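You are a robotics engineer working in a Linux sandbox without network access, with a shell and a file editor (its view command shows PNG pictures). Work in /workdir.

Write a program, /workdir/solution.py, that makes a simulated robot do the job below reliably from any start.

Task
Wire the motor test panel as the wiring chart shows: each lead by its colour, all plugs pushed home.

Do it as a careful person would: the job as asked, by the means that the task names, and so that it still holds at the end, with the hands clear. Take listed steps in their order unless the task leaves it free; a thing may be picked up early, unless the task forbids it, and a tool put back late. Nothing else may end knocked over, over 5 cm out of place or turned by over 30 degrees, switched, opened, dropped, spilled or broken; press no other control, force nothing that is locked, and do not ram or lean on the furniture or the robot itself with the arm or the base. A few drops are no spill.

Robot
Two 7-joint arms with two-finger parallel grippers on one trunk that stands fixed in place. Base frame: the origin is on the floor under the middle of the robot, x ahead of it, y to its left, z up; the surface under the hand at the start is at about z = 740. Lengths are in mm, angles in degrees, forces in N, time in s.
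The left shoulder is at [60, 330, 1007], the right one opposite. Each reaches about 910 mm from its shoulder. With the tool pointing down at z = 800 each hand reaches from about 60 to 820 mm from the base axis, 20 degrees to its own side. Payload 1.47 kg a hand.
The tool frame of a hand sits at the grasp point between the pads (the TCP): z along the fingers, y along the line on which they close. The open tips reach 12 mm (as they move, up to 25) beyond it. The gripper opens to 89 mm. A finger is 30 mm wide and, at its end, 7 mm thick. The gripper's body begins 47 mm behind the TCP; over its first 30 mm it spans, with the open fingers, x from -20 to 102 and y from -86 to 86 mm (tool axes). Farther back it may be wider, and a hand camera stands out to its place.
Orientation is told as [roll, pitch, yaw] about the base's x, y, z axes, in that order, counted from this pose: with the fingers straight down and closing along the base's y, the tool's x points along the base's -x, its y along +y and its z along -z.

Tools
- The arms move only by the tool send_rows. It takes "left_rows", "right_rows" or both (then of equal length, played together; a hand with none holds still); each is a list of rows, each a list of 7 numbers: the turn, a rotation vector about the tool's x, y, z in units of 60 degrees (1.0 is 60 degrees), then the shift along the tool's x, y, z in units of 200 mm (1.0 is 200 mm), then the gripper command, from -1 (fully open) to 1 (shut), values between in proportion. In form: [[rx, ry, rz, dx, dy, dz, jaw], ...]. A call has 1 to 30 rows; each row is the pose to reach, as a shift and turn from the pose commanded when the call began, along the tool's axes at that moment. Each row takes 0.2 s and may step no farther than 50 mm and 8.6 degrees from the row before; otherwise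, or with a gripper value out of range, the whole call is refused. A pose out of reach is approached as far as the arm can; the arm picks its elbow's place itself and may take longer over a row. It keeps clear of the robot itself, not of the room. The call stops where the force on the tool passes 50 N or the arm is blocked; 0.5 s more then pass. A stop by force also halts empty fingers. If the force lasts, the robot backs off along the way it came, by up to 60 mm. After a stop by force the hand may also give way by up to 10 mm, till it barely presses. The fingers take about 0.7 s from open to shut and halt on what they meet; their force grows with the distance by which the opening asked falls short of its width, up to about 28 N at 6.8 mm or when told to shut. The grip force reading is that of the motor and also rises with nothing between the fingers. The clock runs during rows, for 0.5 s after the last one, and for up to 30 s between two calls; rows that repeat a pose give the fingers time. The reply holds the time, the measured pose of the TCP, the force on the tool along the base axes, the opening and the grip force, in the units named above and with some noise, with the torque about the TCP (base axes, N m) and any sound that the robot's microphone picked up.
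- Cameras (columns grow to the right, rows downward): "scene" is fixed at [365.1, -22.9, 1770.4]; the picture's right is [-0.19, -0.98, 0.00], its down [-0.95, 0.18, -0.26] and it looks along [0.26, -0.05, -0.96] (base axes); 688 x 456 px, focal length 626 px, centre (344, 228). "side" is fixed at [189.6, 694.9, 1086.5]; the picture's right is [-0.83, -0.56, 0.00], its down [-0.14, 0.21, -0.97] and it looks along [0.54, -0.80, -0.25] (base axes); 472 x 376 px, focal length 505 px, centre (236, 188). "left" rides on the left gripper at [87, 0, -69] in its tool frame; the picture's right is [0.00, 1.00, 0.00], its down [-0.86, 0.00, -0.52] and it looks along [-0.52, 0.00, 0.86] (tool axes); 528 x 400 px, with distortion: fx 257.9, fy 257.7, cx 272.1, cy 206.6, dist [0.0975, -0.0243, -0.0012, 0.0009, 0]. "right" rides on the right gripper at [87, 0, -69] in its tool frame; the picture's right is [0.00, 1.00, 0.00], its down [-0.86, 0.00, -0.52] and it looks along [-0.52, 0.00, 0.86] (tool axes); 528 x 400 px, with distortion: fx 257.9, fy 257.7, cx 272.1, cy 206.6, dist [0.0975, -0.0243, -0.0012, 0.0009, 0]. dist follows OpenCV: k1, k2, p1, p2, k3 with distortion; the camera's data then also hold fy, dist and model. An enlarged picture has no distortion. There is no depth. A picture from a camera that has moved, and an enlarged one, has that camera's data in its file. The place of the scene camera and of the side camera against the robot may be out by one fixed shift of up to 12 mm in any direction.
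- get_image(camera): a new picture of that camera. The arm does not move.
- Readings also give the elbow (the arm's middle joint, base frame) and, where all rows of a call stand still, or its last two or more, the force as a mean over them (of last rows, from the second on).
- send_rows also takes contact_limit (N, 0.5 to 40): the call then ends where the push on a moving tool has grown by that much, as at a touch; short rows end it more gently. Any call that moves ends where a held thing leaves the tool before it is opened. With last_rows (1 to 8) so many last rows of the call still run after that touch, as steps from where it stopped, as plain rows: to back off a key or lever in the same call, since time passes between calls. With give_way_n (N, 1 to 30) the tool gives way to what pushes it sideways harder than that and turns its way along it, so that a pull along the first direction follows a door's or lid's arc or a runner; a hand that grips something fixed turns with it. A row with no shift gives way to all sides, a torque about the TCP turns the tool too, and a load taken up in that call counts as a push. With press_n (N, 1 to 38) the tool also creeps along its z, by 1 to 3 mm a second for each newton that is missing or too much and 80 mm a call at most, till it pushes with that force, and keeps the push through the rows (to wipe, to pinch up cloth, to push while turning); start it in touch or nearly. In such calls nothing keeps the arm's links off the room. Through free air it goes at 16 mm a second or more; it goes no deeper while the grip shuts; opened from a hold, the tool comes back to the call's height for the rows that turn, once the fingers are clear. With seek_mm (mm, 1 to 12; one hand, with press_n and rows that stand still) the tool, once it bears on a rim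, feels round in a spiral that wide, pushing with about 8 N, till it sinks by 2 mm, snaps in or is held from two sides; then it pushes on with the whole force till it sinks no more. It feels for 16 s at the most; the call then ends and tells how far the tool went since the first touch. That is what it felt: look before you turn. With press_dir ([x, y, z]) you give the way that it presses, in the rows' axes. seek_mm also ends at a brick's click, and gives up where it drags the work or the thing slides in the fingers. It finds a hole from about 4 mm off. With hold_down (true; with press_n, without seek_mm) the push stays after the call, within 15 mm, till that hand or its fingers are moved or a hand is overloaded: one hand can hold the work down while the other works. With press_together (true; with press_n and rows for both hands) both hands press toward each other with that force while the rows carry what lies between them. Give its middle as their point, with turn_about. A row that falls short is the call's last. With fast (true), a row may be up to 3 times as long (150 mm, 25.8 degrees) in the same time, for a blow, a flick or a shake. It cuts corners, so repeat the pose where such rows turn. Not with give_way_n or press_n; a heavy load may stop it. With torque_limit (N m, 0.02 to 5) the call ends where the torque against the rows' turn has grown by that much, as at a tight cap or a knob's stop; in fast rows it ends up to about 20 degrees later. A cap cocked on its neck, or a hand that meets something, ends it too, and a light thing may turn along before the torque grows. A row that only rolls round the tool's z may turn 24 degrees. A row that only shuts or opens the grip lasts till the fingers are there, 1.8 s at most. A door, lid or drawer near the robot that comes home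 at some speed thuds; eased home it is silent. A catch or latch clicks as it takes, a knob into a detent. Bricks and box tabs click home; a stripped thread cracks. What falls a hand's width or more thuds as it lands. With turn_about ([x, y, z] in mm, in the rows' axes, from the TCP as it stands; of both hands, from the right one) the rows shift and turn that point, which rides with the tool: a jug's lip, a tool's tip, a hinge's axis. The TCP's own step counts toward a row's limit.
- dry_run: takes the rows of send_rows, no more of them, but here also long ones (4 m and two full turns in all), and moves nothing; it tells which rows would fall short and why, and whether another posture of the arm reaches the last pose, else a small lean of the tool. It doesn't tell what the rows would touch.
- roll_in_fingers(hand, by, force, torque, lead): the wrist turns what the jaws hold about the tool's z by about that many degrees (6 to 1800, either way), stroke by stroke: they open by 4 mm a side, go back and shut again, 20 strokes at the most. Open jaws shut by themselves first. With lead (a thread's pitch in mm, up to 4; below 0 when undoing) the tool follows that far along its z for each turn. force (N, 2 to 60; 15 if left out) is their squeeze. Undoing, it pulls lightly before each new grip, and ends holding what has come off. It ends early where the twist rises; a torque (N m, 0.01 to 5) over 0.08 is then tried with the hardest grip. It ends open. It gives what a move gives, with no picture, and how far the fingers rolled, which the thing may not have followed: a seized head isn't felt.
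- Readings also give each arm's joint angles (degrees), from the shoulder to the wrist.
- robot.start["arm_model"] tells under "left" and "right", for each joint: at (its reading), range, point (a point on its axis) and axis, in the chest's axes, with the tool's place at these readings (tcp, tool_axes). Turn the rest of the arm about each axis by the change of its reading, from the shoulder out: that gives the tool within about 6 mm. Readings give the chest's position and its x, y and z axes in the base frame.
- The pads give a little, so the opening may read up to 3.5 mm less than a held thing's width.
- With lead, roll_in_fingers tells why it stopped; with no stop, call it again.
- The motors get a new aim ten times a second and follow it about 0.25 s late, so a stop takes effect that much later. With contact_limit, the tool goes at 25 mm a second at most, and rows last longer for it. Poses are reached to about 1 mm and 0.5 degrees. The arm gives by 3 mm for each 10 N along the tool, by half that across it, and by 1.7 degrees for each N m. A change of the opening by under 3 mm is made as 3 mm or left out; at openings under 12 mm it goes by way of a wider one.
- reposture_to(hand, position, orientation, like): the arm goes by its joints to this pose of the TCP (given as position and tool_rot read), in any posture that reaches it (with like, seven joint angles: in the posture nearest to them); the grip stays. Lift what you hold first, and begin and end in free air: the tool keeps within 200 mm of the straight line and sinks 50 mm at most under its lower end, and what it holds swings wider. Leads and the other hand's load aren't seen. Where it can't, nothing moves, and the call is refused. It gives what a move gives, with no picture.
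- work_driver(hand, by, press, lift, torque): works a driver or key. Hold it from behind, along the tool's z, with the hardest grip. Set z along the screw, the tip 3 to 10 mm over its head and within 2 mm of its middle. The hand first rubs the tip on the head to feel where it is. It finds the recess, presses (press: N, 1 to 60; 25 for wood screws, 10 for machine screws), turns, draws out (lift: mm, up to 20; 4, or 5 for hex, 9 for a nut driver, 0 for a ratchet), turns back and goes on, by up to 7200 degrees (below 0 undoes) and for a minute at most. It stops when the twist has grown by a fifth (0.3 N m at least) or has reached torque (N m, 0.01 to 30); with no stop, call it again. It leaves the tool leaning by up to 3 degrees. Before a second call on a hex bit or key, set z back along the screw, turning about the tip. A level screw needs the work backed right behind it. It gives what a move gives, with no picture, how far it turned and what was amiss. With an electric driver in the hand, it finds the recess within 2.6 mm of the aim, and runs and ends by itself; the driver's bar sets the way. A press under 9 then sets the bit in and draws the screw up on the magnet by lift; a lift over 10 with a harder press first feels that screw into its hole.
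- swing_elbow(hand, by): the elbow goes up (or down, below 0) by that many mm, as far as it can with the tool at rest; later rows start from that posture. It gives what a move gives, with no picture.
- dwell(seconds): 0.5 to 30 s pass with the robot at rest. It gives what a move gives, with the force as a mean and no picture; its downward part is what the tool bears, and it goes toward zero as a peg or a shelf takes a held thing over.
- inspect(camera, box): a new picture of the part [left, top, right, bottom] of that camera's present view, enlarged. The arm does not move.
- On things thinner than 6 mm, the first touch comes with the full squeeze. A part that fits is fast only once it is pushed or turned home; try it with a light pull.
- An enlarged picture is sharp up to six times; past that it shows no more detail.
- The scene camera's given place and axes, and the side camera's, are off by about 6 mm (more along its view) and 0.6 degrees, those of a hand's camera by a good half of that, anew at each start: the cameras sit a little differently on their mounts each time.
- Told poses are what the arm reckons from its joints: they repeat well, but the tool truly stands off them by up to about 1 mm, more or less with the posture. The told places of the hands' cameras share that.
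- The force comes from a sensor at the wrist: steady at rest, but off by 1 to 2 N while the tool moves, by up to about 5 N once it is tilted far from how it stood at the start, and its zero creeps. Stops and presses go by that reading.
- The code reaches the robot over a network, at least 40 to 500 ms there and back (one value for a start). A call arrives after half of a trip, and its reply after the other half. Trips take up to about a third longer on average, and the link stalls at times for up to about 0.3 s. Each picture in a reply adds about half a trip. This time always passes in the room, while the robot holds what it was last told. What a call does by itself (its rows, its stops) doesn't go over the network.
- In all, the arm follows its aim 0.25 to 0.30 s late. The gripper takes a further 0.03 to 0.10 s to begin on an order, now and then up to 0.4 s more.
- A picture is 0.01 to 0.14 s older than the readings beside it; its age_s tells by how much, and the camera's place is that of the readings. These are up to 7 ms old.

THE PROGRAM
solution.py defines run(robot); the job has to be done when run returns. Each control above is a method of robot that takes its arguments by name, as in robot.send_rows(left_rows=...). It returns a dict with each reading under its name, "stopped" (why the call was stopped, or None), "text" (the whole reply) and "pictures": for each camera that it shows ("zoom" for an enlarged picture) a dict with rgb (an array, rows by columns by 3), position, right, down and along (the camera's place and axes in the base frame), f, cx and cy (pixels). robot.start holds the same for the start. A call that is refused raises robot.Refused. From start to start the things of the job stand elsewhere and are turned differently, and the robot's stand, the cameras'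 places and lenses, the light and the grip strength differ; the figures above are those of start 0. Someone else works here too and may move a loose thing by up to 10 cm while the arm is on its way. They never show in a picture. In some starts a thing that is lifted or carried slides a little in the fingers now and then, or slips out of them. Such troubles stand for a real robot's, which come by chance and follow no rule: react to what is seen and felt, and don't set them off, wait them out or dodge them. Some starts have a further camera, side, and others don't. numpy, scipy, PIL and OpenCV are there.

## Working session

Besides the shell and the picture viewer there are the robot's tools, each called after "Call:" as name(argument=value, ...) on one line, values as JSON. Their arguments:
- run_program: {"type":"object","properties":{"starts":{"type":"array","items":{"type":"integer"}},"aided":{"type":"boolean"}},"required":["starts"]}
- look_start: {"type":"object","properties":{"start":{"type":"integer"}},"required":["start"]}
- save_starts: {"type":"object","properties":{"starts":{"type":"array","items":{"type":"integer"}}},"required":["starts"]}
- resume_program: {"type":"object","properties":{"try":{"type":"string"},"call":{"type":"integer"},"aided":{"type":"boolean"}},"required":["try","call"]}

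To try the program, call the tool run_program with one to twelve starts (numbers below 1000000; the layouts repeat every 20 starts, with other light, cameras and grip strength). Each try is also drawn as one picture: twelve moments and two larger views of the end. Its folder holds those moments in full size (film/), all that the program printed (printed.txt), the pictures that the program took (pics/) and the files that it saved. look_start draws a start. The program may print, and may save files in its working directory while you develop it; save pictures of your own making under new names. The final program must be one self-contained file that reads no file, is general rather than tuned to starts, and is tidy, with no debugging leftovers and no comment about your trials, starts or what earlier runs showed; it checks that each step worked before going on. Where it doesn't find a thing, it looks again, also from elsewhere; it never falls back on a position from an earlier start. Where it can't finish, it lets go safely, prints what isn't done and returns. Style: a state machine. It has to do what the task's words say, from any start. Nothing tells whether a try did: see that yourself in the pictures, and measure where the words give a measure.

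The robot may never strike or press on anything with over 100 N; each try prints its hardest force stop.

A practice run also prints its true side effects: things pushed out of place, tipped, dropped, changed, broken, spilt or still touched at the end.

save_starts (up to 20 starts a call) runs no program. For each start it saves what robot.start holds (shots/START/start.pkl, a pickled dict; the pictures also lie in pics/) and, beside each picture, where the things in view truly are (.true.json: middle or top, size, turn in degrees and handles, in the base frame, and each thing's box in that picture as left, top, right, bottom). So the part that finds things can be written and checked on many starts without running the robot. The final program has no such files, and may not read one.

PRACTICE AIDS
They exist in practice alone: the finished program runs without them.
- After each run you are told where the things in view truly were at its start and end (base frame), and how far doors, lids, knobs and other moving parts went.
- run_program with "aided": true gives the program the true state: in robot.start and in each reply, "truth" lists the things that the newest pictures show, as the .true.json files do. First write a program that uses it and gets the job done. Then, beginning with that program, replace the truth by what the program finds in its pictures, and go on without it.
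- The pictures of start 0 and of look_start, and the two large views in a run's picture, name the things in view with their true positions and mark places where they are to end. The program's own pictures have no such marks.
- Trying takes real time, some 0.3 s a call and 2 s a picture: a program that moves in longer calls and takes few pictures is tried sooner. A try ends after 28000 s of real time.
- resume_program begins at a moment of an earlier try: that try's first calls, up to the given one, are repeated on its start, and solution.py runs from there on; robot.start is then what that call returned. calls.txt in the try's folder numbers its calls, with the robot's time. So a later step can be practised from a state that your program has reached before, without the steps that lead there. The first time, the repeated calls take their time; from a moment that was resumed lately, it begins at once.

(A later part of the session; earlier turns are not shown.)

```bash
cd /workdir && sed -n 1,400p src/h_job.py
```

```text
# ---------------------------------------------------------------- the job

class State(Enum):
    SURVEY = auto()
    LOOK_ROUND = auto()
    CHOOSE = auto()
    FIND = auto()
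    PLAN = auto()
    TAKE = auto()
    LAY = auto()
    CARRY = auto()
    ENTER = auto()
    PUSH = auto()
    SEAT = auto()
    PULL = auto()
    RELEASE = auto()
    PUT_BACK = auto()
    LET_GO = auto()
    CHECK = auto()
    RETAKE = auto()
    FINISH = auto()
    DONE = auto()


LOOKOUTS = [(-100, -250), (-100, 250), (-190, 0), (70, -330), (70, 330), (-10, 0),
            (-200, -380), (-200, 380)]
PROBES = [(0, 0), (2.6, 0), (-2.6, 0), (5.2, 0), (-5.2, 0), (1.3, 2), (-1.3, -2), (-1.3, 2),
          (1.3, -2), (3.9, 2), (-3.9, -2), (3.9, -2), (-3.9, 2)]
PANEL_SEEN, PLUG_SEEN = 0.3, 0.55
SHOULDER = BODY_END - PIN_END + 0.7  # the pads' height on a plug that is home
TRIES, ROUNDS = 8, 3  # how often a plug is tried in a row, and how many such rounds it gets
PRESSES, ERRANDS = 3, 80  # how often a seated plug is pressed again; the most errands in all


@dataclass(eq=False)
class Lead:
    """What is known of a lead, and how it has gone with it."""
    colour: str
    whereabouts: np.ndarray = None  # where a loose plug of it was last seen or expected
    tries: int = 0  # since a plug of it last went in
    snags: int = 0
    restarts: int = 0
    misses: list = field(default_factory=list)  # the places and grasps that failed


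class Job:
    """The state machine: each state is a method that gives the next state."""

    def __init__(self, robot):
        self.link = Link(robot)
        self.arms = [Arm(self.link, "left"), Arm(self.link, "right")]
        self.arms[0].other, self.arms[1].other = self.arms[::-1]
        self.eyes = {arm: Eye(arm) for arm in self.arms}
        self.random = np.random.default_rng(2)
        self.pictures = list(robot.start["pictures"].values())
        self.panel = self.room = None
        self.leads = [Lead(colour) for colour in WIRING]
        self.filled = set()  # the sockets with a plug in them
        self.unsure = set()  # those of them whose plug isn't known to be home
        self.presses = dict.fromkeys(SOCKETS, 0)
        self.errands, self.checked, self.doubt = 0, False, False
        self.overviews, self.plugs, self.targets = [], [], []
        self.lead = self.socket = self.arm = self.course = self.hold = self.way_back = None
        self.hole = self.hover = self.idle_force = self.body_grip = None
        self.pulls, self.restarting = 0, False

    def run(self, state=State.SURVEY):
        while state is not State.DONE:
            dev_state(self, state)  # DEV
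            try:
                state = getattr(self, state.name.lower())()
            except Exception as fault:
                dev_fault()  # DEV
                print(f"{state.name} failed: {fault!r}")
                state = self.after_fault(state)

    def after_fault(self, state):
        """The state that ends a failed one safely."""
        self.doubt = True
        if state is State.FINISH:
            return State.DONE
        if state in (State.SURVEY, State.LOOK_ROUND):
            return State.LOOK_ROUND
        if state in (State.CHOOSE, State.FIND, State.PLAN, State.CHECK, State.LET_GO):
            return State.CHOOSE
        return State.LET_GO

    # Helpers: what is known

    def settle_on(self, panel):
        self.panel, self.room = panel, Room(panel, sorted(self.filled))
        for arm in self.arms:
            arm.room, arm.chain.wall = self.room, panel.to_base([0, RIGHT_WALL, 0])[1]

    def mark(self, socket, filled, home=True):
        """Note whether a plug stands in a socket, and whether it is known to be home."""
        (self.filled.add if filled else self.filled.discard)(socket)
        (self.unsure.add if filled and not home else self.unsure.discard)(socket)
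        self.settle_on(self.panel)

    def open_sockets(self, lead):
        return [name for name in WIRING[lead.colour] if name not in self.filled]

    def anchor(self):
        """Where the cord of the present lead is held by its other plug, if that is in."""
        for name in WIRING[self.lead.colour]:
            if name in self.filled:
                return self.panel.socket(name) + UP * (PLUG_END - PIN_END)
        return None

    def miss(self):
        """Note that the planned grasp has failed on the plug where it lay."""
        if self.course:
            self.lead.misses.append((self.course.plug.middle, self.course.grasp))

    def grasps_for(self, plug):
        """The grasps that suit a plug and haven't failed on it where it lies.

        Each failure makes the plug dearer, and by turns the narrow or the wide opening cheaper."""
        failed = [(grasp.angle, grasp.station) for at, grasp in self.lead.misses
                  if np.linalg.norm(at - plug.middle) < 12]
        grasps = [replace(grasp, cost=grasp.cost + 2.5 * len(failed)
                          + 2 * (len(failed) % 2) * (grasp.gap == OPEN_GAP))
                  for grasp in LEANING * (-30 < plug.pitch < 20) + FROM_ABOVE
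                  if (grasp.angle, grasp.station) not in failed]
        return sorted(grasps, key=lambda grasp: grasp.cost)

    # Helpers: looking

    def use(self, arm):
        """Let one arm work while the other stands aside."""
        arm.other.park(self.room)
        self.arm = arm
        return self.eyes[arm]

    def arms_near(self, point):
        return self.arms if point[1] > 0 else self.arms[::-1]

    def wide_view(self, arm, spot, distance, **ways):
        """A wide view of a spot by that arm's camera, or None."""
        eye = self.use(arm)
        if not arm.look_at(self.room, spot, distance, **ways):
            return None
        if arm.gap < 80:
            arm.set_gap(FULL_GAP)
        return eye.overview()

    def look_over(self, spot):
        """A wide view of the bench about a spot, or None."""
        for arm in self.arms_near(spot):
            view = self.wide_view(arm, spot, 345, slants=(0, 12, 25))
            if view:
                return view
        return None

    def look_twice(self, guess, roll):
        """Two enlarged pictures of a plug; between them the hand rolls about the plug's axis."""
        arm, eye = self.arm, self.eyes[self.arm]
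        views = [eye.shoot(guess.surround(24))]
        p, R = arm.pose
        for share in (1, -1, 0.6, -0.6):
            spin = turn(share * roll * unit(guess.axis * [1, 1, 0]))
            place, axes = guess.middle + spin @ (p - guess.middle), spin @ R
            if self.room.ball_room(place[None], axes[None], arm.hand())[0] > 10 \
                    and len(arm.foresee([place], [axes])):
                arm.move(place, axes, contact_limit=5)
                views.append(eye.shoot(guess.surround(24)))
                arm.move(p, R, contact_limit=5, rest=0)
                break
        return views

    def bedded(self, plug):
        return plug.bedded(self.panel.top_at(plug.at(PIN_END + 5)))

    def examine(self, guess):
        """A closer look at a spotted plug from where the arm stands."""
        guess = rest_on_panel(guess, self.panel)
        view = self.eyes[self.arm].shoot(guess.surround(22))
        if self.anchor() is None and self.room.distance(guess.at([0, MIDDLE, PLUG_END])).min() > 10:
            return self.bedded(fit_lying(guess, [view], 3, 3, 1))
        plug = fit_lying(guess, [view], 3, 10, 4)
        if plug.score < PLUG_SEEN - 0.12:
            return plug
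        return self.bedded(fit_lying(plug, self.look_twice(plug, 14), 2, 14, 10))

    def loose_plugs(self, view):
        """The loose plugs of the present colour in a wide view."""
        plugs, wanted = [], len(self.open_sockets(self.lead))
        for guess in spot_plugs(view, self.lead.colour, self.panel.bench + BODY_R, 6):
            if len(plugs) == wanted or guess.score < 0.35:
                break
            plug = self.examine(guess)
            note(f"   spot {guess.score:.2f} fit {plug.score:.2f}", dev_plug(self, plug))  # DEV
            if plug.score > PLUG_SEEN and \
                    all(np.linalg.norm(plug.middle - other.middle) > 8 for other in plugs):
                plugs.append(plug)
        return plugs

    # Helpers: holding and carrying

    def holding(self):
        return self.arm.jaw > 0.9 and 9.5 < self.arm.gap < 14.5

    def feel_ground(self, grasp, plug):
        """Touch the surface beside a plug with the pads; gives the plug, set to what was felt."""
        arm = self.arm
        p, R = grasp.pose(plug)
        corner = p + R @ REAR_CORNER
        top = max(self.panel.top_at(corner + side * R[:, 1]) for side in (-16, 16))
        if corner[2] - top < 10:
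            touched = not arm.move(p - UP * (corner[2] - top + 3.5), R, step=1.2,
                                   contact_limit=3, rest=0)
            p, R = arm.pose
            felt = (p + R @ REAR_CORNER)[2] + 0.2
            note(f"   ground: touched {touched} off {felt - top:.1f} nominal {corner[2] - top:.1f}")  # DEV
            if touched and abs(felt - top) < 2.2:
                plug = plug.bedded(felt)
            if touched:
                arm.shift(UP * max(0.8, grasp.pose(plug)[0][2] - p[2]))
                return plug
        arm.move(*grasp.pose(plug), step=1.2, contact_limit=3)
        return plug

    def grip(self, grasp, plug):
        """Go down on a plug from just above it, grip it and lift it; True if it is held."""
        arm = self.arm
        if grasp.leaning:
            plug = self.feel_ground(grasp, plug)
        elif not arm.move(*grasp.pose(plug), step=1.2, contact_limit=3, rest=0):
            arm.shift(UP * 0.5)
        short = arm.pose[0][2] - grasp.pose(plug)[0][2]
        note(f"   down: short {short:.1f} off {arm.pose[0] - grasp.pose(plug)[0]}")  # DEV
        if short > (4.5 if grasp.leaning else 3.3):
            return False
        arm.set_gap(0)
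        self.hold = Hold.of(plug, *arm.pose)
        self.hold.tip[1] = self.hold.axis[1] = 0
        note("   gap", arm.gap)  # DEV
        return 10.3 < arm.gap < (12.9 if grasp.leaning else 14) \
            and arm.shift(UP * LIFT, step=5, contact_limit=self.snag_limit()) \
            and self.holding() and self.see_hold() > 0.35

    def see_hold(self):
        """Measure how the plug sits in the hand, if it is clearly seen; gives how clearly."""
        p, R = self.arm.pose
        guess = self.hold.plug(self.lead.colour, p, R)
        view = self.eyes[self.arm].shoot(guess.surround(14))
        along, side = guess.axis, R[:, 1]
        across = np.cross(along, side)
        plug = fit_plug(guess, [view], [3 * along, side, 0.15 * across], [0.3 * side, across], 13)
        free = fit_plug(guess, [view], [5 * along, side, 3 * across], [9 * side, across], 13)
        h = Hold.of(free, p, R); note(f"   hold {plug.score:.2f} moved {(plug.tip - guess.tip) @ np.array([along, side, across]).T} free {free.score:.2f} {(free.tip - guess.tip) @ np.array([along, side, across]).T} a{np.degrees(np.arctan2(h.axis[0], h.axis[2])):.0f}", dev_plug(self, plug))  # DEV
        if free.score > max(plug.score + 0.08, 0.65):
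            plug = free
        if plug.score > 0.6:
            self.hold = Hold.of(plug, p, R)
        return plug.score

    def snag_limit(self):
        """The pull on the cord at which a carry is given up."""
        return min(7 + 2 * self.lead.snags, 11)

    def travel(self, way):
        """Carry the plug along a way, feeling for snags; True if it gets to the end."""
        arm, k, span = self.arm, 1, 4
        self.way_back = way.part([0])
        while k < len(way.places):
            part = way.part(slice(k, k + span))
            arm.line_up(self.room, part.places, part.axes, part.postures[-1])
            ahead = arm.foresee(part.places, part.axes)
            if len(ahead) == len(part.places) and np.abs(ahead[-1] - part.postures[-1]).max() < 0.5:
                free = arm.trace(part.places, part.axes, contact_limit=self.snag_limit())
            elif span > 1:
                note("   travel: shorter", k, span)  # DEV
                span //= 2
                continue
            else:
                note("   travel: by joints", k)  # DEV
                free = np.abs(part.postures[0] - arm.joints).max() < 0.9 \
                    and arm.repose(part.postures[0], part.places[0], part.axes[0])
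            left = np.linalg.norm(part.places - arm.pose[0], axis=1)
            self.way_back = way.part(np.arange(k + left.argmin(), -1, -1))
            if not free or left[-1] > 10 or not self.holding():
                note("   travel stopped", k, len(way.places), self.link.last["stopped"], arm.force, left, arm.gap); dev_look(self)  # DEV
                return False
            k, span = k + span, min(2 * span, 4)
        return True

    def withdraw(self):
        """Draw the open hand back and up, sidling out from under cords that catch on it."""
        arm = self.arm
        p, R = arm.pose
        goals = [p - 25 * R[:, 2], p - 70 * R[:, 2] + 75 * UP]
        if self.room.ball_room(np.array(goals), np.array([R, R]), body_balls(arm.gap)).min() < 3 \
                or len(arm.foresee(goals, [R, R])) < 2:
            goals = [p + 75 * UP]
        for goal in goals:
            for side in (0, 0, 20, -40, 60, -80):
                if side:
                    arm.shift(side * R[:, 1] - 15 * R[:, 2] * [1, 1, 0], step=5, contact_limit=4)
                if arm.move(goal, step=5, contact_limit=4) or not self.link.last["stopped"]:
                    break
                note("   withdraw snag", arm.force, arm.pose[0] - goal); dev_look(self)  # DEV

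    # Helpers: at the socket

    def tip(self):
        p, R = self.arm.pose
        return p + R @ self.hold.tip

    def put_tip(self, target):
        for _ in range(3):
            self.arm.shift(target - self.tip(), step=4)
            if np.linalg.norm(target - self.tip()) < 0.45:
                break

    def pressing(self):
        """The force on the hand since it last stood free."""
        if self.link.last["stopped"]:
            self.arm.shift(np.zeros(3))
        return self.arm.force - self.idle_force

    def unload(self):
        """Ease off till the hand hardly presses any more."""
        for _ in range(5):
            force = self.pressing()
            if force[2] < 3:
                break
            self.arm.shift([*0.3 * force[:2], min(0.5 * force[2], 8)], step=6)

    def aim(self):
        """Measure plug and socket from one place, and stand the plug upright over the hole."""
        arm = self.arm
        self.see_hold()
        empty = [name for name in SOCKETS if name not in self.filled
                 and np.linalg.norm(SOCKETS[name] - SOCKETS[self.socket]) < 125]
        frame = np.array([self.panel.socket(name) for name in empty])[:, None] \
            + 16 * level(np.arange(0.0, 360.0, 90.0))
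        self.hole, count = sight_socket(self.eyes[arm].shoot(frame), self.panel, self.socket, empty)
        note(f"   hole from {count}: {self.hole - self.panel.socket(self.socket)}")  # DEV
        R = self.hold.turned(arm.pose[1], -UP)
        return arm.move(self.hole + UP * 10 - R @ self.hold.tip, R, step=5, contact_limit=7)

    def feel_collar(self):
        """Find how high the pin stands over the socket by touching the collar beside the hole."""
        arm, heights = self.arm, []
        for side in np.outer([4.5, -4.5], arm.pose[1][:, 1]):
            arm.shift(self.hole + side + UP * 8 - self.tip(), step=4)
            touched = not arm.shift(-UP * 16, step=1.1, contact_limit=2.5)
            height = self.tip()[2] - self.hole[2]
            note(f"   collar: touched {touched} at {height:.1f} abs {self.tip()[2]:.1f} F {arm.force}")  # DEV
            arm.shift(UP * (3 - min(height, 0)))
            if touched and abs(height) < 2:
                heights = [height]
                break
            heights += [height] * touched
        if heights:
            height = min(heights)  # a cord on the collar makes it seem higher
            self.hole[2] += np.clip(height, -1, 1)
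            self.hold.tip += self.hold.axis * (height - np.clip(height, -1, 1))

    def stir(self, radius):
        """Sweep the pin round just over the collar, to push cords off it."""
        arm = self.arm
        self.put_tip(self.hole + UP * 1.0)
        p, R = arm.pose
        steps = np.arange(1, 28)
        ways = level(heading_of(R[:, 1]) + 30.0 * steps)
        radii = np.interp(steps, [0, 1, 14], [0, 3, radius])
        balls = np.vstack([finger_balls(HELD_GAP), body_balls(HELD_GAP), self.hold.balls()[1:]])
        for _ in range(12):
            places = p + ways * radii[:, None]
            radii[self.room.ball_room(places, np.tile(R, (27, 1, 1)), balls) < 1.5] *= 0.85
        free = arm.trace([*places, p], [R] * 28, contact_limit=5)
        note(f"   stir free {free} radii {radii[-12:].min():.0f}..{radii.max():.0f}")  # DEV

    def probe(self, offset):
        """Try the pin at an offset from the aim; True if it goes into the hole."""
        arm = self.arm
        self.put_tip(self.hole + offset + UP * 2)
        self.idle_force = arm.force
        arm.shift(-UP * 5, step=1.25, contact_limit=4)
        for _ in range(8):
            force, sunk = self.pressing(), self.hole[2] - self.tip()[2]
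            note(f"   probe {offset @ unit(arm.pose[1][:, 0] * [1, 1, 0]):.1f} {offset @ arm.pose[1][:, 1]:.1f}: at {self.tip() - self.hole} F {force}")  # DEV
            if sunk > 4.6:
                return True
            spare = (13 if sunk > 2.2 else 7) - force[2]
            if spare < 0:
                break
            arm.shift([*0.3 * force[:2], -np.clip(0.7 * spare + 1, 1, 3)], step=4)
        self.eyes[arm].shoot(self.hole + 14 * np.vstack([np.eye(3), -np.eye(3)]))  # DEV
        self.unload()
        arm.shift(UP * (self.hole[2] + 2 - self.tip()[2]))
        return False

    def proud(self):
        """How far the pads stand above the shoulder of a plug that is home."""
        p, R = self.arm.pose
        return (p + R @ FRONT_CORNER)[2] - self.hole[2] - SHOULDER
```

```bash
cd /workdir && sed -n 400,762p src/h_job.py; cat src/dev.py
```

```text
        return (p + R @ FRONT_CORNER)[2] - self.hole[2] - SHOULDER

    # States

    def survey(self):
        """Find the panel, and with it how the hand cameras sit."""
        panel, match = find_panel([View(picture) for picture in self.pictures])
        if match < PANEL_SEEN:
            return State.LOOK_ROUND
        self.settle_on(panel)
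        sightings = []
        corners = panel.to_base([[x, y, 0] for x in (-70, 70) for y in (-135, 135)])
        for arm in self.arms:
            eye = self.use(arm)
            for distance, headings, slants in ((310, (60, 90, 120), (0, 10, 25)),
                                               (225, (150, 180, 210), (50, 40)),
                                               (270, (-120, -90, -60), (0, 10, 25)),
                                               (270, (0, 30, -30), (-25, -15))):
                if arm.look_at(self.room, panel.origin, distance,
                               arm.sign * np.array(headings), slants):
                    view = eye.shoot(corners)
                    found = find_collars(view, panel, SOCKETS, 20)
                    sightings += [(view, found)] * (len(found) > 3)
        if any(sum(view.side == arm.side for view, _ in sightings) < 2 for arm in self.arms):
            return State.LOOK_ROUND
        panel, mounts, misfit = adjust(panel, sightings)
        note("   panel", panel.pose, mounts, round(misfit, 2), [len(s[1]) for s in sightings])  # DEV
        if misfit > 1:
            return State.LOOK_ROUND
        self.settle_on(panel)
        for arm in self.arms:
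            arm.mount = mounts[arm.side]
        views = [self.look_over(panel.to_base([*spot, BENCH_TOP])) for spot in LOOKOUTS[:2]]
        for lead in self.leads:
            plugs = [plug for view in views if view
                     for plug in spot_plugs(view, lead.colour, panel.bench + BODY_R, 1)
                     if plug.score > 0.45]
            if plugs:
                lead.whereabouts = max(plugs, key=lambda plug: plug.score).at(PLUG_END)
        return State.CHOOSE

    def look_round(self):
        """Move the hands a little, and take new pictures to find the panel in."""
        self.errands += 1
        if self.errands > 4:
            return State.FINISH
        for arm in self.arms:
            arm.shift([-15, 25 * arm.sign, 25], -20 * arm.sign * UP, contact_limit=6)
        self.pictures = [self.link.robot.get_image(camera=name)["pictures"][name]
                         for name in self.link.robot.start["pictures"]]
        return State.SURVEY

    def choose(self):
        """Pick the next errand: check the panel, press a plug home, or go on with a lead."""
        self.errands += 1
        self.course, self.restarting = None, False
        leads = [lead for lead in self.leads
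                 if self.open_sockets(lead) and lead.tries < TRIES * ROUNDS]
        pressable = [name for name in sorted(self.unsure) if self.presses[name] < PRESSES]
        if self.errands > ERRANDS:
            return State.FINISH
        if not self.checked and (self.doubt or "pop" in self.link.heard or not leads + pressable):
            return State.CHECK
        if pressable:
            self.socket = pressable[0]
            self.presses[self.socket] += 1
            self.lead = next(lead for lead in self.leads if self.socket in WIRING[lead.colour])
            return State.RETAKE
        if not leads:
            return State.FINISH
        self.lead = lead = min(leads, key=lambda lead: (
            lead.tries // TRIES, len(self.open_sockets(lead)), lead is not self.lead))
        lead.tries += 1
        if self.anchor() is not None and lead.tries > 5 * (lead.restarts + 1):
            self.socket = next(name for name in WIRING[lead.colour] if name in self.filled)
            self.restarting, lead.restarts = True, lead.restarts + 1
            return State.RETAKE
        return State.FIND

    def find(self):
        """Look for the lead's loose plugs, first where one was last seen."""
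        spots = [self.panel.to_base([x, y, BENCH_TOP]) for x, y in LOOKOUTS]
        last = self.lead.whereabouts
        if last is not None:
            spots.sort(key=lambda spot: np.linalg.norm(spot - last))
            spots.insert(self.lead.tries % 3 == 0, np.array([*last[:2], self.panel.bench]))
        self.overviews = []
        for spot in spots:
            view = self.look_over(spot)
            self.overviews += [view] if view else []
            self.plugs = self.loose_plugs(view) if view else []
            if self.plugs:
                return State.PLAN
        note("   not found"); dev_look(self)  # DEV
        self.lead.tries += 2
        self.doubt = True
        return State.CHOOSE

    def targets_for(self, plug):
        """The ways to go on with the lead from that plug, best first."""
        lead, anchor = self.lead, self.anchor()
        targets = [Target(name, anchor, cost=0 if anchor is not None else 12 - 6 * lead.snags)
                   for name in self.open_sockets(lead)]
        if anchor is None:
            targets += hoist_targets(self.arms, self.room, plug, clutter_map(self.overviews))
        for target in targets:
            target.cost += self.random.uniform(0, 2 * len(lead.misses))
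        return sorted(targets, key=lambda target: target.cost)

    def plan(self):
        """Choose a plug, an arm and a grasp: straight to a socket, or to a better place."""
        self.targets = self.targets_for(self.plugs[0])
        self.course = plan_plug(self.arms, self.room, self.plugs, self.targets,
                                clutter_map(self.overviews), self.grasps_for)
        if not self.course:
            note("   no plan"); dev_look(self)  # DEV
            self.lead.tries += 1
            return State.CHOOSE
        self.targets.sort(key=lambda target: target is not self.course.target)
        self.lead.whereabouts = self.course.plug.at(PLUG_END)
        c = self.course; note("   plan", c.arm.side, c.grasp, f"cost {c.way.cost:.1f} ({c.target.cost:.1f})", c.plug.middle, round(heading_of(c.plug.axis)), "->", c.place and ("LAY", c.place.middle, round(heading_of(c.place.axis))), c.target.socket, c.target.landing and (c.target.landing.middle, round(heading_of(c.target.landing.axis))))  # DEV
        return State.TAKE

    def take(self):
        """Go over the plug, look again, go down on it, grip it and lift it."""
        course = self.course
        arm, grasp, way = course.arm, course.grasp, course.way
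        self.use(arm)
        arm.set_gap(grasp.gap)
        if not arm.reach(self.room, way.postures[0], way.places[0], way.axes[0]):
            note("   no route")  # DEV
            self.miss()
            arm.park(self.room)
            return State.CHOOSE
        seen = fit_lying(course.plug, self.look_twice(course.plug, 22), 3, 9, 5)
        plug = self.bedded(seen)
        note(f"   refit {plug.score:.2f} moved {plug.middle - course.plug.middle} pitch {course.plug.pitch:.0f} {plug.pitch:.0f} bed {plug.middle[2] - seen.middle[2]:.1f} views {len(plug.views)}", dev_plug(self, plug))  # DEV
        if plug.score < PLUG_SEEN - 0.1:
            if self.lead.tries > 1:
                self.miss()
            return State.CHOOSE
        if np.linalg.norm(plug.tip - course.plug.tip) > 15 or plug.axis @ course.plug.axis < 0.98 \
                or not grasp.fits(self.room, plug):
            self.lead.tries += 1
            self.plugs = [plug]
            return State.PLAN if self.lead.tries % TRIES else State.CHOOSE
        p, R = grasp.pose(plug)
        self.checked = False
        if arm.move(p + UP * LIFT, R, contact_limit=5, rest=0) \
                and arm.move(p + UP * 7, R, contact_limit=4, step=4) and self.grip(grasp, plug):
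            return State.LAY if course.place else State.CARRY
        dev_look(self)  # DEV
        self.miss()
        return State.LET_GO

    def lay(self):
        """Lay the held plug at the chosen place, with its cord trailing."""
        arm, course = self.arm, self.course
        if not self.travel(course.way):
            return State.PUT_BACK
        p, R = laying_pose(course.grasp, self.hold, course.place)
        arm.move(p + UP * 7, R, step=5, contact_limit=5)
        return State.LET_GO

    def carry(self):
        """Swing the held plug upright and bring it over a socket."""
        arm = self.arm
        for target in self.targets:
            way = best_carry(arm, self.room, self.hold, *arm.pose, arm.joints[None], np.zeros(1),
                             target.goals(self.room, self.hold).within_reach(arm))
            note("   carry", way and f"cost {way.cost:.1f} to heading {heading_of(way.axes[-1][:, 0]):.0f} top {way.places[:, 2].max():.0f}")  # DEV
            if way:
                break
        else:
            self.miss()
            return State.LET_GO
        if not self.travel(way):
            return State.PUT_BACK
        if target.landing:
            self.lead.whereabouts = landed(target.landing).middle
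        self.socket, self.hover, self.pulls = target.socket, arm.pose[0], 0
        return State.ENTER

    def enter(self):
        """Feel the pin into the hole: where aimed, else at points round about."""
        arm = self.arm
        if self.aim():
            self.feel_collar()
            self.stir(11 + 9 * self.pulls)
            ways = np.array([unit(arm.pose[1][:, 0] * [1, 1, 0]), arm.pose[1][:, 1]])
            for offset in PROBES @ ways:
                if self.holding() and self.probe(offset):
                    return State.PUSH
        note("   enter failed", arm.force, self.link.last["stopped"]); dev_look(self)  # DEV
        self.doubt |= not self.holding()
        arm.move(self.hover, step=5, contact_limit=7)
        return State.PUT_BACK

    def push(self):
        """Push the plug most of the way in, yielding sideways so that the pin doesn't jam."""
        for _ in range(25):
            force, depth = self.pressing(), self.hole[2] - self.tip()[2]
            if force[2] > 19 or depth > STARTED:
                break
            self.arm.shift([*0.35 * force[:2], -3])
        note(f"   push {depth:.1f} F {force}")  # DEV
        self.unload()
        return State.SEAT

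    def seat(self):
        """Take the plug by its neck and press on its shoulder, then see that it stays down."""
        arm = self.arm
        p, R = arm.pose
        self.body_grip = p - self.tip() * UP
        neck = self.tip() + UP * (BODY_END + 4.5)
        arm.set_gap(RELEASE_GAP)
        arm.move(neck - R @ FRONT_CORNER, step=5)
        for _ in range(4):
            arm.set_gap(0)
            note(f"   neck gap {arm.gap} at {self.proud():.1f} F {self.pressing()}")  # DEV
            if 4.5 < arm.gap < 10 or arm.gap < 2:
                break
            step = 4 if arm.gap > 10 else -3.5
            arm.set_gap(RELEASE_GAP)
            arm.shift(UP * step)
        if not 2 < arm.gap < 10:
            dev_look(self)  # DEV
            self.doubt = True
            return State.LET_GO
        lowest = self.proud()
        for _ in range(30):
            force, proud = self.pressing(), self.proud()
            if force[2] > (25 if proud < 1.2 else 36) or not -4 < proud < lowest + 3:
                break
            lowest = min(lowest, proud)
            arm.shift([*0.35 * force[:2], -3.5 if force[2] < 22 else -2.2], step=2)
        self.unload()
        note(f"   seat: pressed {proud:.1f} F {force} eased {self.proud():.1f} gap {arm.gap}")  # DEV
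        if self.proud() > 1.8 and self.pulls < 3:
            self.eyes[arm].shoot(self.hole + 22 * np.vstack([np.eye(3), -np.eye(3)]))  # DEV
            self.body_grip += UP * (self.hole[2] - PIN_END + min(self.proud(), 8))
            return State.PULL
        self.mark(self.socket, True, home=force[2] > 20 and abs(self.proud() + 0.5) < 2.3)
        return State.RELEASE

    def pull(self):
        """Draw the plug out again: to clear its socket once more, or to lay its lead anew."""
        arm = self.arm
        self.pulls += 1
        self.mark(self.socket, False)
        arm.set_gap(RELEASE_GAP)
        arm.move(self.body_grip, step=4, contact_limit=5)
        arm.set_gap(0)
        for _ in range(30):
            force = self.pressing()
            note(f"   pull {self.tip()[2] - self.hole[2]:.1f} F {force} gap {arm.gap}")  # DEV
            if self.tip()[2] > self.hole[2] + 12 or not self.holding():
                break
            arm.shift([*0.35 * force[:2], 3.5])
        self.link.heard = ""
        if not self.holding():
            arm.set_gap(RELEASE_GAP)
            arm.move(self.body_grip, step=4, contact_limit=5)
            return State.SEAT
        arm.move(self.hover, step=5, contact_limit=7)
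        if not self.restarting:
            return State.ENTER
        self.restarting, self.lead.snags, self.lead.misses = False, 0, []
        self.targets = self.targets_for(self.hold.plug(self.lead.colour, *arm.pose))
        return State.CARRY

    def release(self):
        """Let go of the seated plug and draw back."""
        self.lead.tries, self.lead.misses = 0, []
        self.arm.set_gap(RELEASE_GAP)
        self.withdraw()
        self.link.robot.get_image(camera="scene")  # DEV
        note("   released", dev_plug(self, Plug(self.lead.colour, self.hole - UP * PIN_END, -UP)))  # DEV
        return State.CHOOSE

    def put_back(self):
        """Carry the plug back the way it came."""
        self.miss()
        self.lead.snags += bool(self.link.last["stopped"])
        if self.holding() and self.way_back:
            self.travel(self.way_back)
        return State.LET_GO

    def let_go(self):
        """Set down whatever the hand holds, open it and draw back."""
        arm = self.arm
        if self.holding():
            drop = self.tip()[2] - self.panel.bench - BODY_R
            if drop < 12 or arm.shift(-UP * (drop - 7), step=4, contact_limit=3):
                arm.shift(-UP * (self.tip()[2] - self.panel.bench - 3), step=1.5, contact_limit=2.5)
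            note("   let go", dev_plug(self, self.hold.plug(self.lead.colour, *arm.pose)))  # DEV
        self.lead.whereabouts = arm.pose[0]
        arm.set_gap(OPEN_GAP)
        self.withdraw()
        return State.CHOOSE

    def check(self):
        """Look at every socket from several sides: is its plug there, and is it home?"""
        popped = "pop" in self.link.heard
        self.checked, self.doubt, self.link.heard = True, False, ""
        views = [self.wide_view(arm, self.panel.origin + UP * 10, 260,
                                headings=arm.sign * np.array(headings), slants=slants)
                 for arm in (self.arm, self.arm.other)
                 for headings, slants in (((150, 165), (55, 45)), ((95, 110, 125), (50, 40)))]
        views = [view for view in views if view]
        for lead in self.leads if len(views) > 1 else ():
            for name in WIRING[lead.colour]:
                proud, match = fit_standing(views, self.panel.socket(name), lead.colour)
                felt_home = name in self.filled - self.unsure
                there = match + 0.07 * (felt_home and not popped) \
                    > (0.39 if lead.colour == "black" else 0.24)
                note(f"   check {lead.colour} {name} was {name in self.filled} proud {proud} match {match:.2f}", dev_plug(self, Plug(lead.colour, self.panel.socket(name) - UP * PIN_END, -UP)))  # DEV
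                self.mark(name, there, home=felt_home and (proud < 2.4 or self.presses[name] > 1))
        return State.CHOOSE

    def retake(self):
        """Bring the open fingers round a plug that stands in its socket."""
        room = Room(self.panel, sorted(self.filled - {self.socket}))
        self.hole, self.way_back, self.pulls = self.panel.socket(self.socket), None, 0
        tip = self.hole + UP * (3 - PIN_END)
        for grasp in LEANING[:3]:
            self.hold = grasp.usual_hold()
            goals = Target(self.socket).goals(room, self.hold)
            beside = tip - goals.axes @ self.hold.tip - 50 * goals.axes[..., 2] + 55 * UP
            costs = goals.costs + self.random.uniform(0, self.presses[self.socket], len(beside))
            for arm in self.arms_near(self.hole) if len(beside) else ():
                self.use(arm)
                arm.set_gap(RELEASE_GAP)
                if arm.go(self.room, beside, goals.axes, costs):
                    self.checked, self.idle_force, R = False, arm.force, arm.pose[1]
                    self.body_grip = tip - R @ self.hold.tip
                    self.hover = self.body_grip + UP * (HOVER + 30)
                    if arm.move(self.body_grip - 30 * R[:, 2], step=5, contact_limit=5) \
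                            and arm.move(self.body_grip, step=3, contact_limit=5):
                        return State.PULL if self.restarting else State.SEAT
                    note("   retake blocked", arm.force); dev_look(self)  # DEV
                    self.withdraw()
                    return State.CHOOSE
        note("   no retake")  # DEV
        return State.CHOOSE

    def finish(self):
        """Say what isn't done, and take the hands clear."""
        for lead in self.leads:
            for name in WIRING[lead.colour]:
                if name not in self.filled:
                    print(f"Not done: the {lead.colour} lead is not plugged into {name}.")
                elif name in self.unsure:
                    print(f"Not done: the {lead.colour} plug in {name} may not be home.")
        for arm in self.arms if self.room else ():
            arm.park(self.room)
        dev_final(self)  # DEV
        return State.DONE


def run(robot):
    return dev_run(robot)  # DEV
    Job(robot).run()


# ======== DEV ========
import pickle as _pk, time as _tm
np.set_printoptions(precision=1, suppress=True, linewidth=200)
class Spy:
    """Logs calls, keeps pictures (as jpg-free png are in pics/) with readings and truth."""
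    def __init__(s, robot):
        s._r=robot; s.start=dict(robot.start); s.Refused=robot.Refused; s.last=robot.start; s.n=0; s.shots=[]; s.tag=''; s.log=open('log.txt','w'); s.t0=_tm.time(); s.truth=None
    def __getattr__(s, name):
        def f(**k):
            try: r=getattr(s._r,name)(**k)
            except s._r.Refused as e:
                s.log.write(f'   REFUSED {name} {e}\n'); s.log.flush(); note('   REFUSED',name,str(e)[:200]); raise
            s.n+=1
            if 'truth' in r: s.truth=r['truth']
            if name in('inspect','get_image'):
                pic=dict(list(r['pictures'].values())[0]); rgb=pic.pop('rgb')
                pic['png']=cv2.imencode('.jpg',rgb[:,:,::-1],[1,97])[1].tobytes()
                pic.update(n=s.n,tag=s.tag,cam=k['camera'],read={a:b for a,b in s.last.items() if a not in('pictures','truth','text','arm_model')},truth=r.get('truth'),extra=dict(SPY_EXTRA))
                with open('shots.pk','ab') as o: _pk.dump(pic,o)
                s.log.write(f'{s.n} {name} {k} [{s.tag}]\n')
                if name=='get_image' and 'left_position' not in r: r={**s.last,**r}
            else:
                s.last=r
                h=k.get('hand') or ('left' if 'left_rows' in k else 'right')
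                ex=[x[:110] for x in r['text'].split('\n') if not x.startswith(('left_','right_','time','chest','left joints','right joints'))]
                o={a:b for a,b in k.items() if a not in('left_rows','right_rows','hand','position','orientation','like')}
                lk=' like_err %.0f'%np.abs(np.array(k['like'])-r[h+'_joint angles']).max() if 'like' in k else ''
                for x in ex:
                    if x.startswith('heard') or 'passed its limit' in x or 'leant' in x or 'blocked' in x: note('      *',s.n,x)
                s.log.write(f"{s.n} t={r['time']} {name[:4]} {h[0]} {r[h+'_position']} {r[h+'_tool_rot']} F{np.array(r.get(h+'_mean force',r[h+'_ft_force']))} g{r[h+'_finger_gap']} q{np.round(r[h+'_joint angles']).astype(int)} el{np.round(r[h+'_elbow']).astype(int)}{lk} {o or ''} {ex or ''}\n")
            s.log.flush()
            return r
        return f
SPY_EXTRA={}
def note(*w):
    with open('notes.txt','a') as o: print(*w,file=o)
def dev_look(job):
    r=job.link.robot
    r.get_image(camera='scene')
    if job.arm: r.get_image(camera=job.arm.side)
    if 'side' in r.start['pictures']: r.get_image(camera='side')
def dev_final(job):
    job.link.robot.get_image(camera='scene')
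    for c,ns in WIRING.items():
        for n in ns: note('   final',c,n,dev_plug(job,Plug(c,job.panel.socket(n)-UP*PIN_END,-UP)))
def dev_fault():
    import traceback; note('   err',traceback.format_exc())

def dev_plug(job,p):
    T=job.link.robot.truth
    s=f'at {p.at(26.5)} h{heading_of(p.axis):.0f} p{np.degrees(np.arcsin(p.axis[2])):.0f}'
    T=[t for t in T or [] if t['name']==p.colour+' plug']
    if not T: return s
    t=min(T,key=lambda t:np.linalg.norm(p.at(26.5)-t['centre']))
    return s+f" err {p.at(26.5)-t['centre']} tilt {t.get('tilt')}"


class _P(_pk.Pickler):
    def persistent_id(s,o):
        if isinstance(o,type) and globals().get(o.__name__) is o and o.__module__==Job.__module__: return o.__name__
        if isinstance(o,Spy): return 'SPY'
        if isinstance(o,np.ndarray) and o.dtype==np.uint8 and o.ndim==3: return 'PIC'
class _U(_pk.Unpickler):
    def persistent_load(s,n): return s.spy if n=='SPY' else None if n=='PIC' else globals()[n]
def dev_state(job,state):
    import io
    spy=job.link.robot; spy.tag=state.name
    note(f"-- {job.link.last['time']:.0f}s #{spy.n} {state.name} {job.lead and job.lead.colour} [{_tm.time()-spy.t0:.0f}]")
    b=io.BytesIO(); _P(b).dump(job)
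    with open('states.pk','ab') as o: _pk.dump((spy.n,state.name,b.getvalue()),o)
    if spy.n>DEV_LIMIT: raise SystemExit('too many calls')
def dev_states(run):
    out=[]
    with open(f'/workdir/runs/{run}/states.pk','rb') as f:
        while True:
            try: out.append(_pk.load(f))
            except EOFError: return out
def dev_load(blob,spy):
    import io
    u=_U(io.BytesIO(blob)); u.spy=spy; job=u.load(); job.overviews=[]; return job
DEV_LIMIT=1500
def dev_run(robot):
    spy=Spy(robot)
    try:
        if 'arm_model' in robot.start: return Job(spy).run()
        run,n,name=open('/workdir/resume.txt').read().split()
        blob=[b for k,s,b in dev_states(run) if k==int(n) and s==name][0]
        job=dev_load(blob,spy); spy.n=int(n); spy.last=job.link.last
        job.run(State[name])
    except SystemExit as e: print(e)
```

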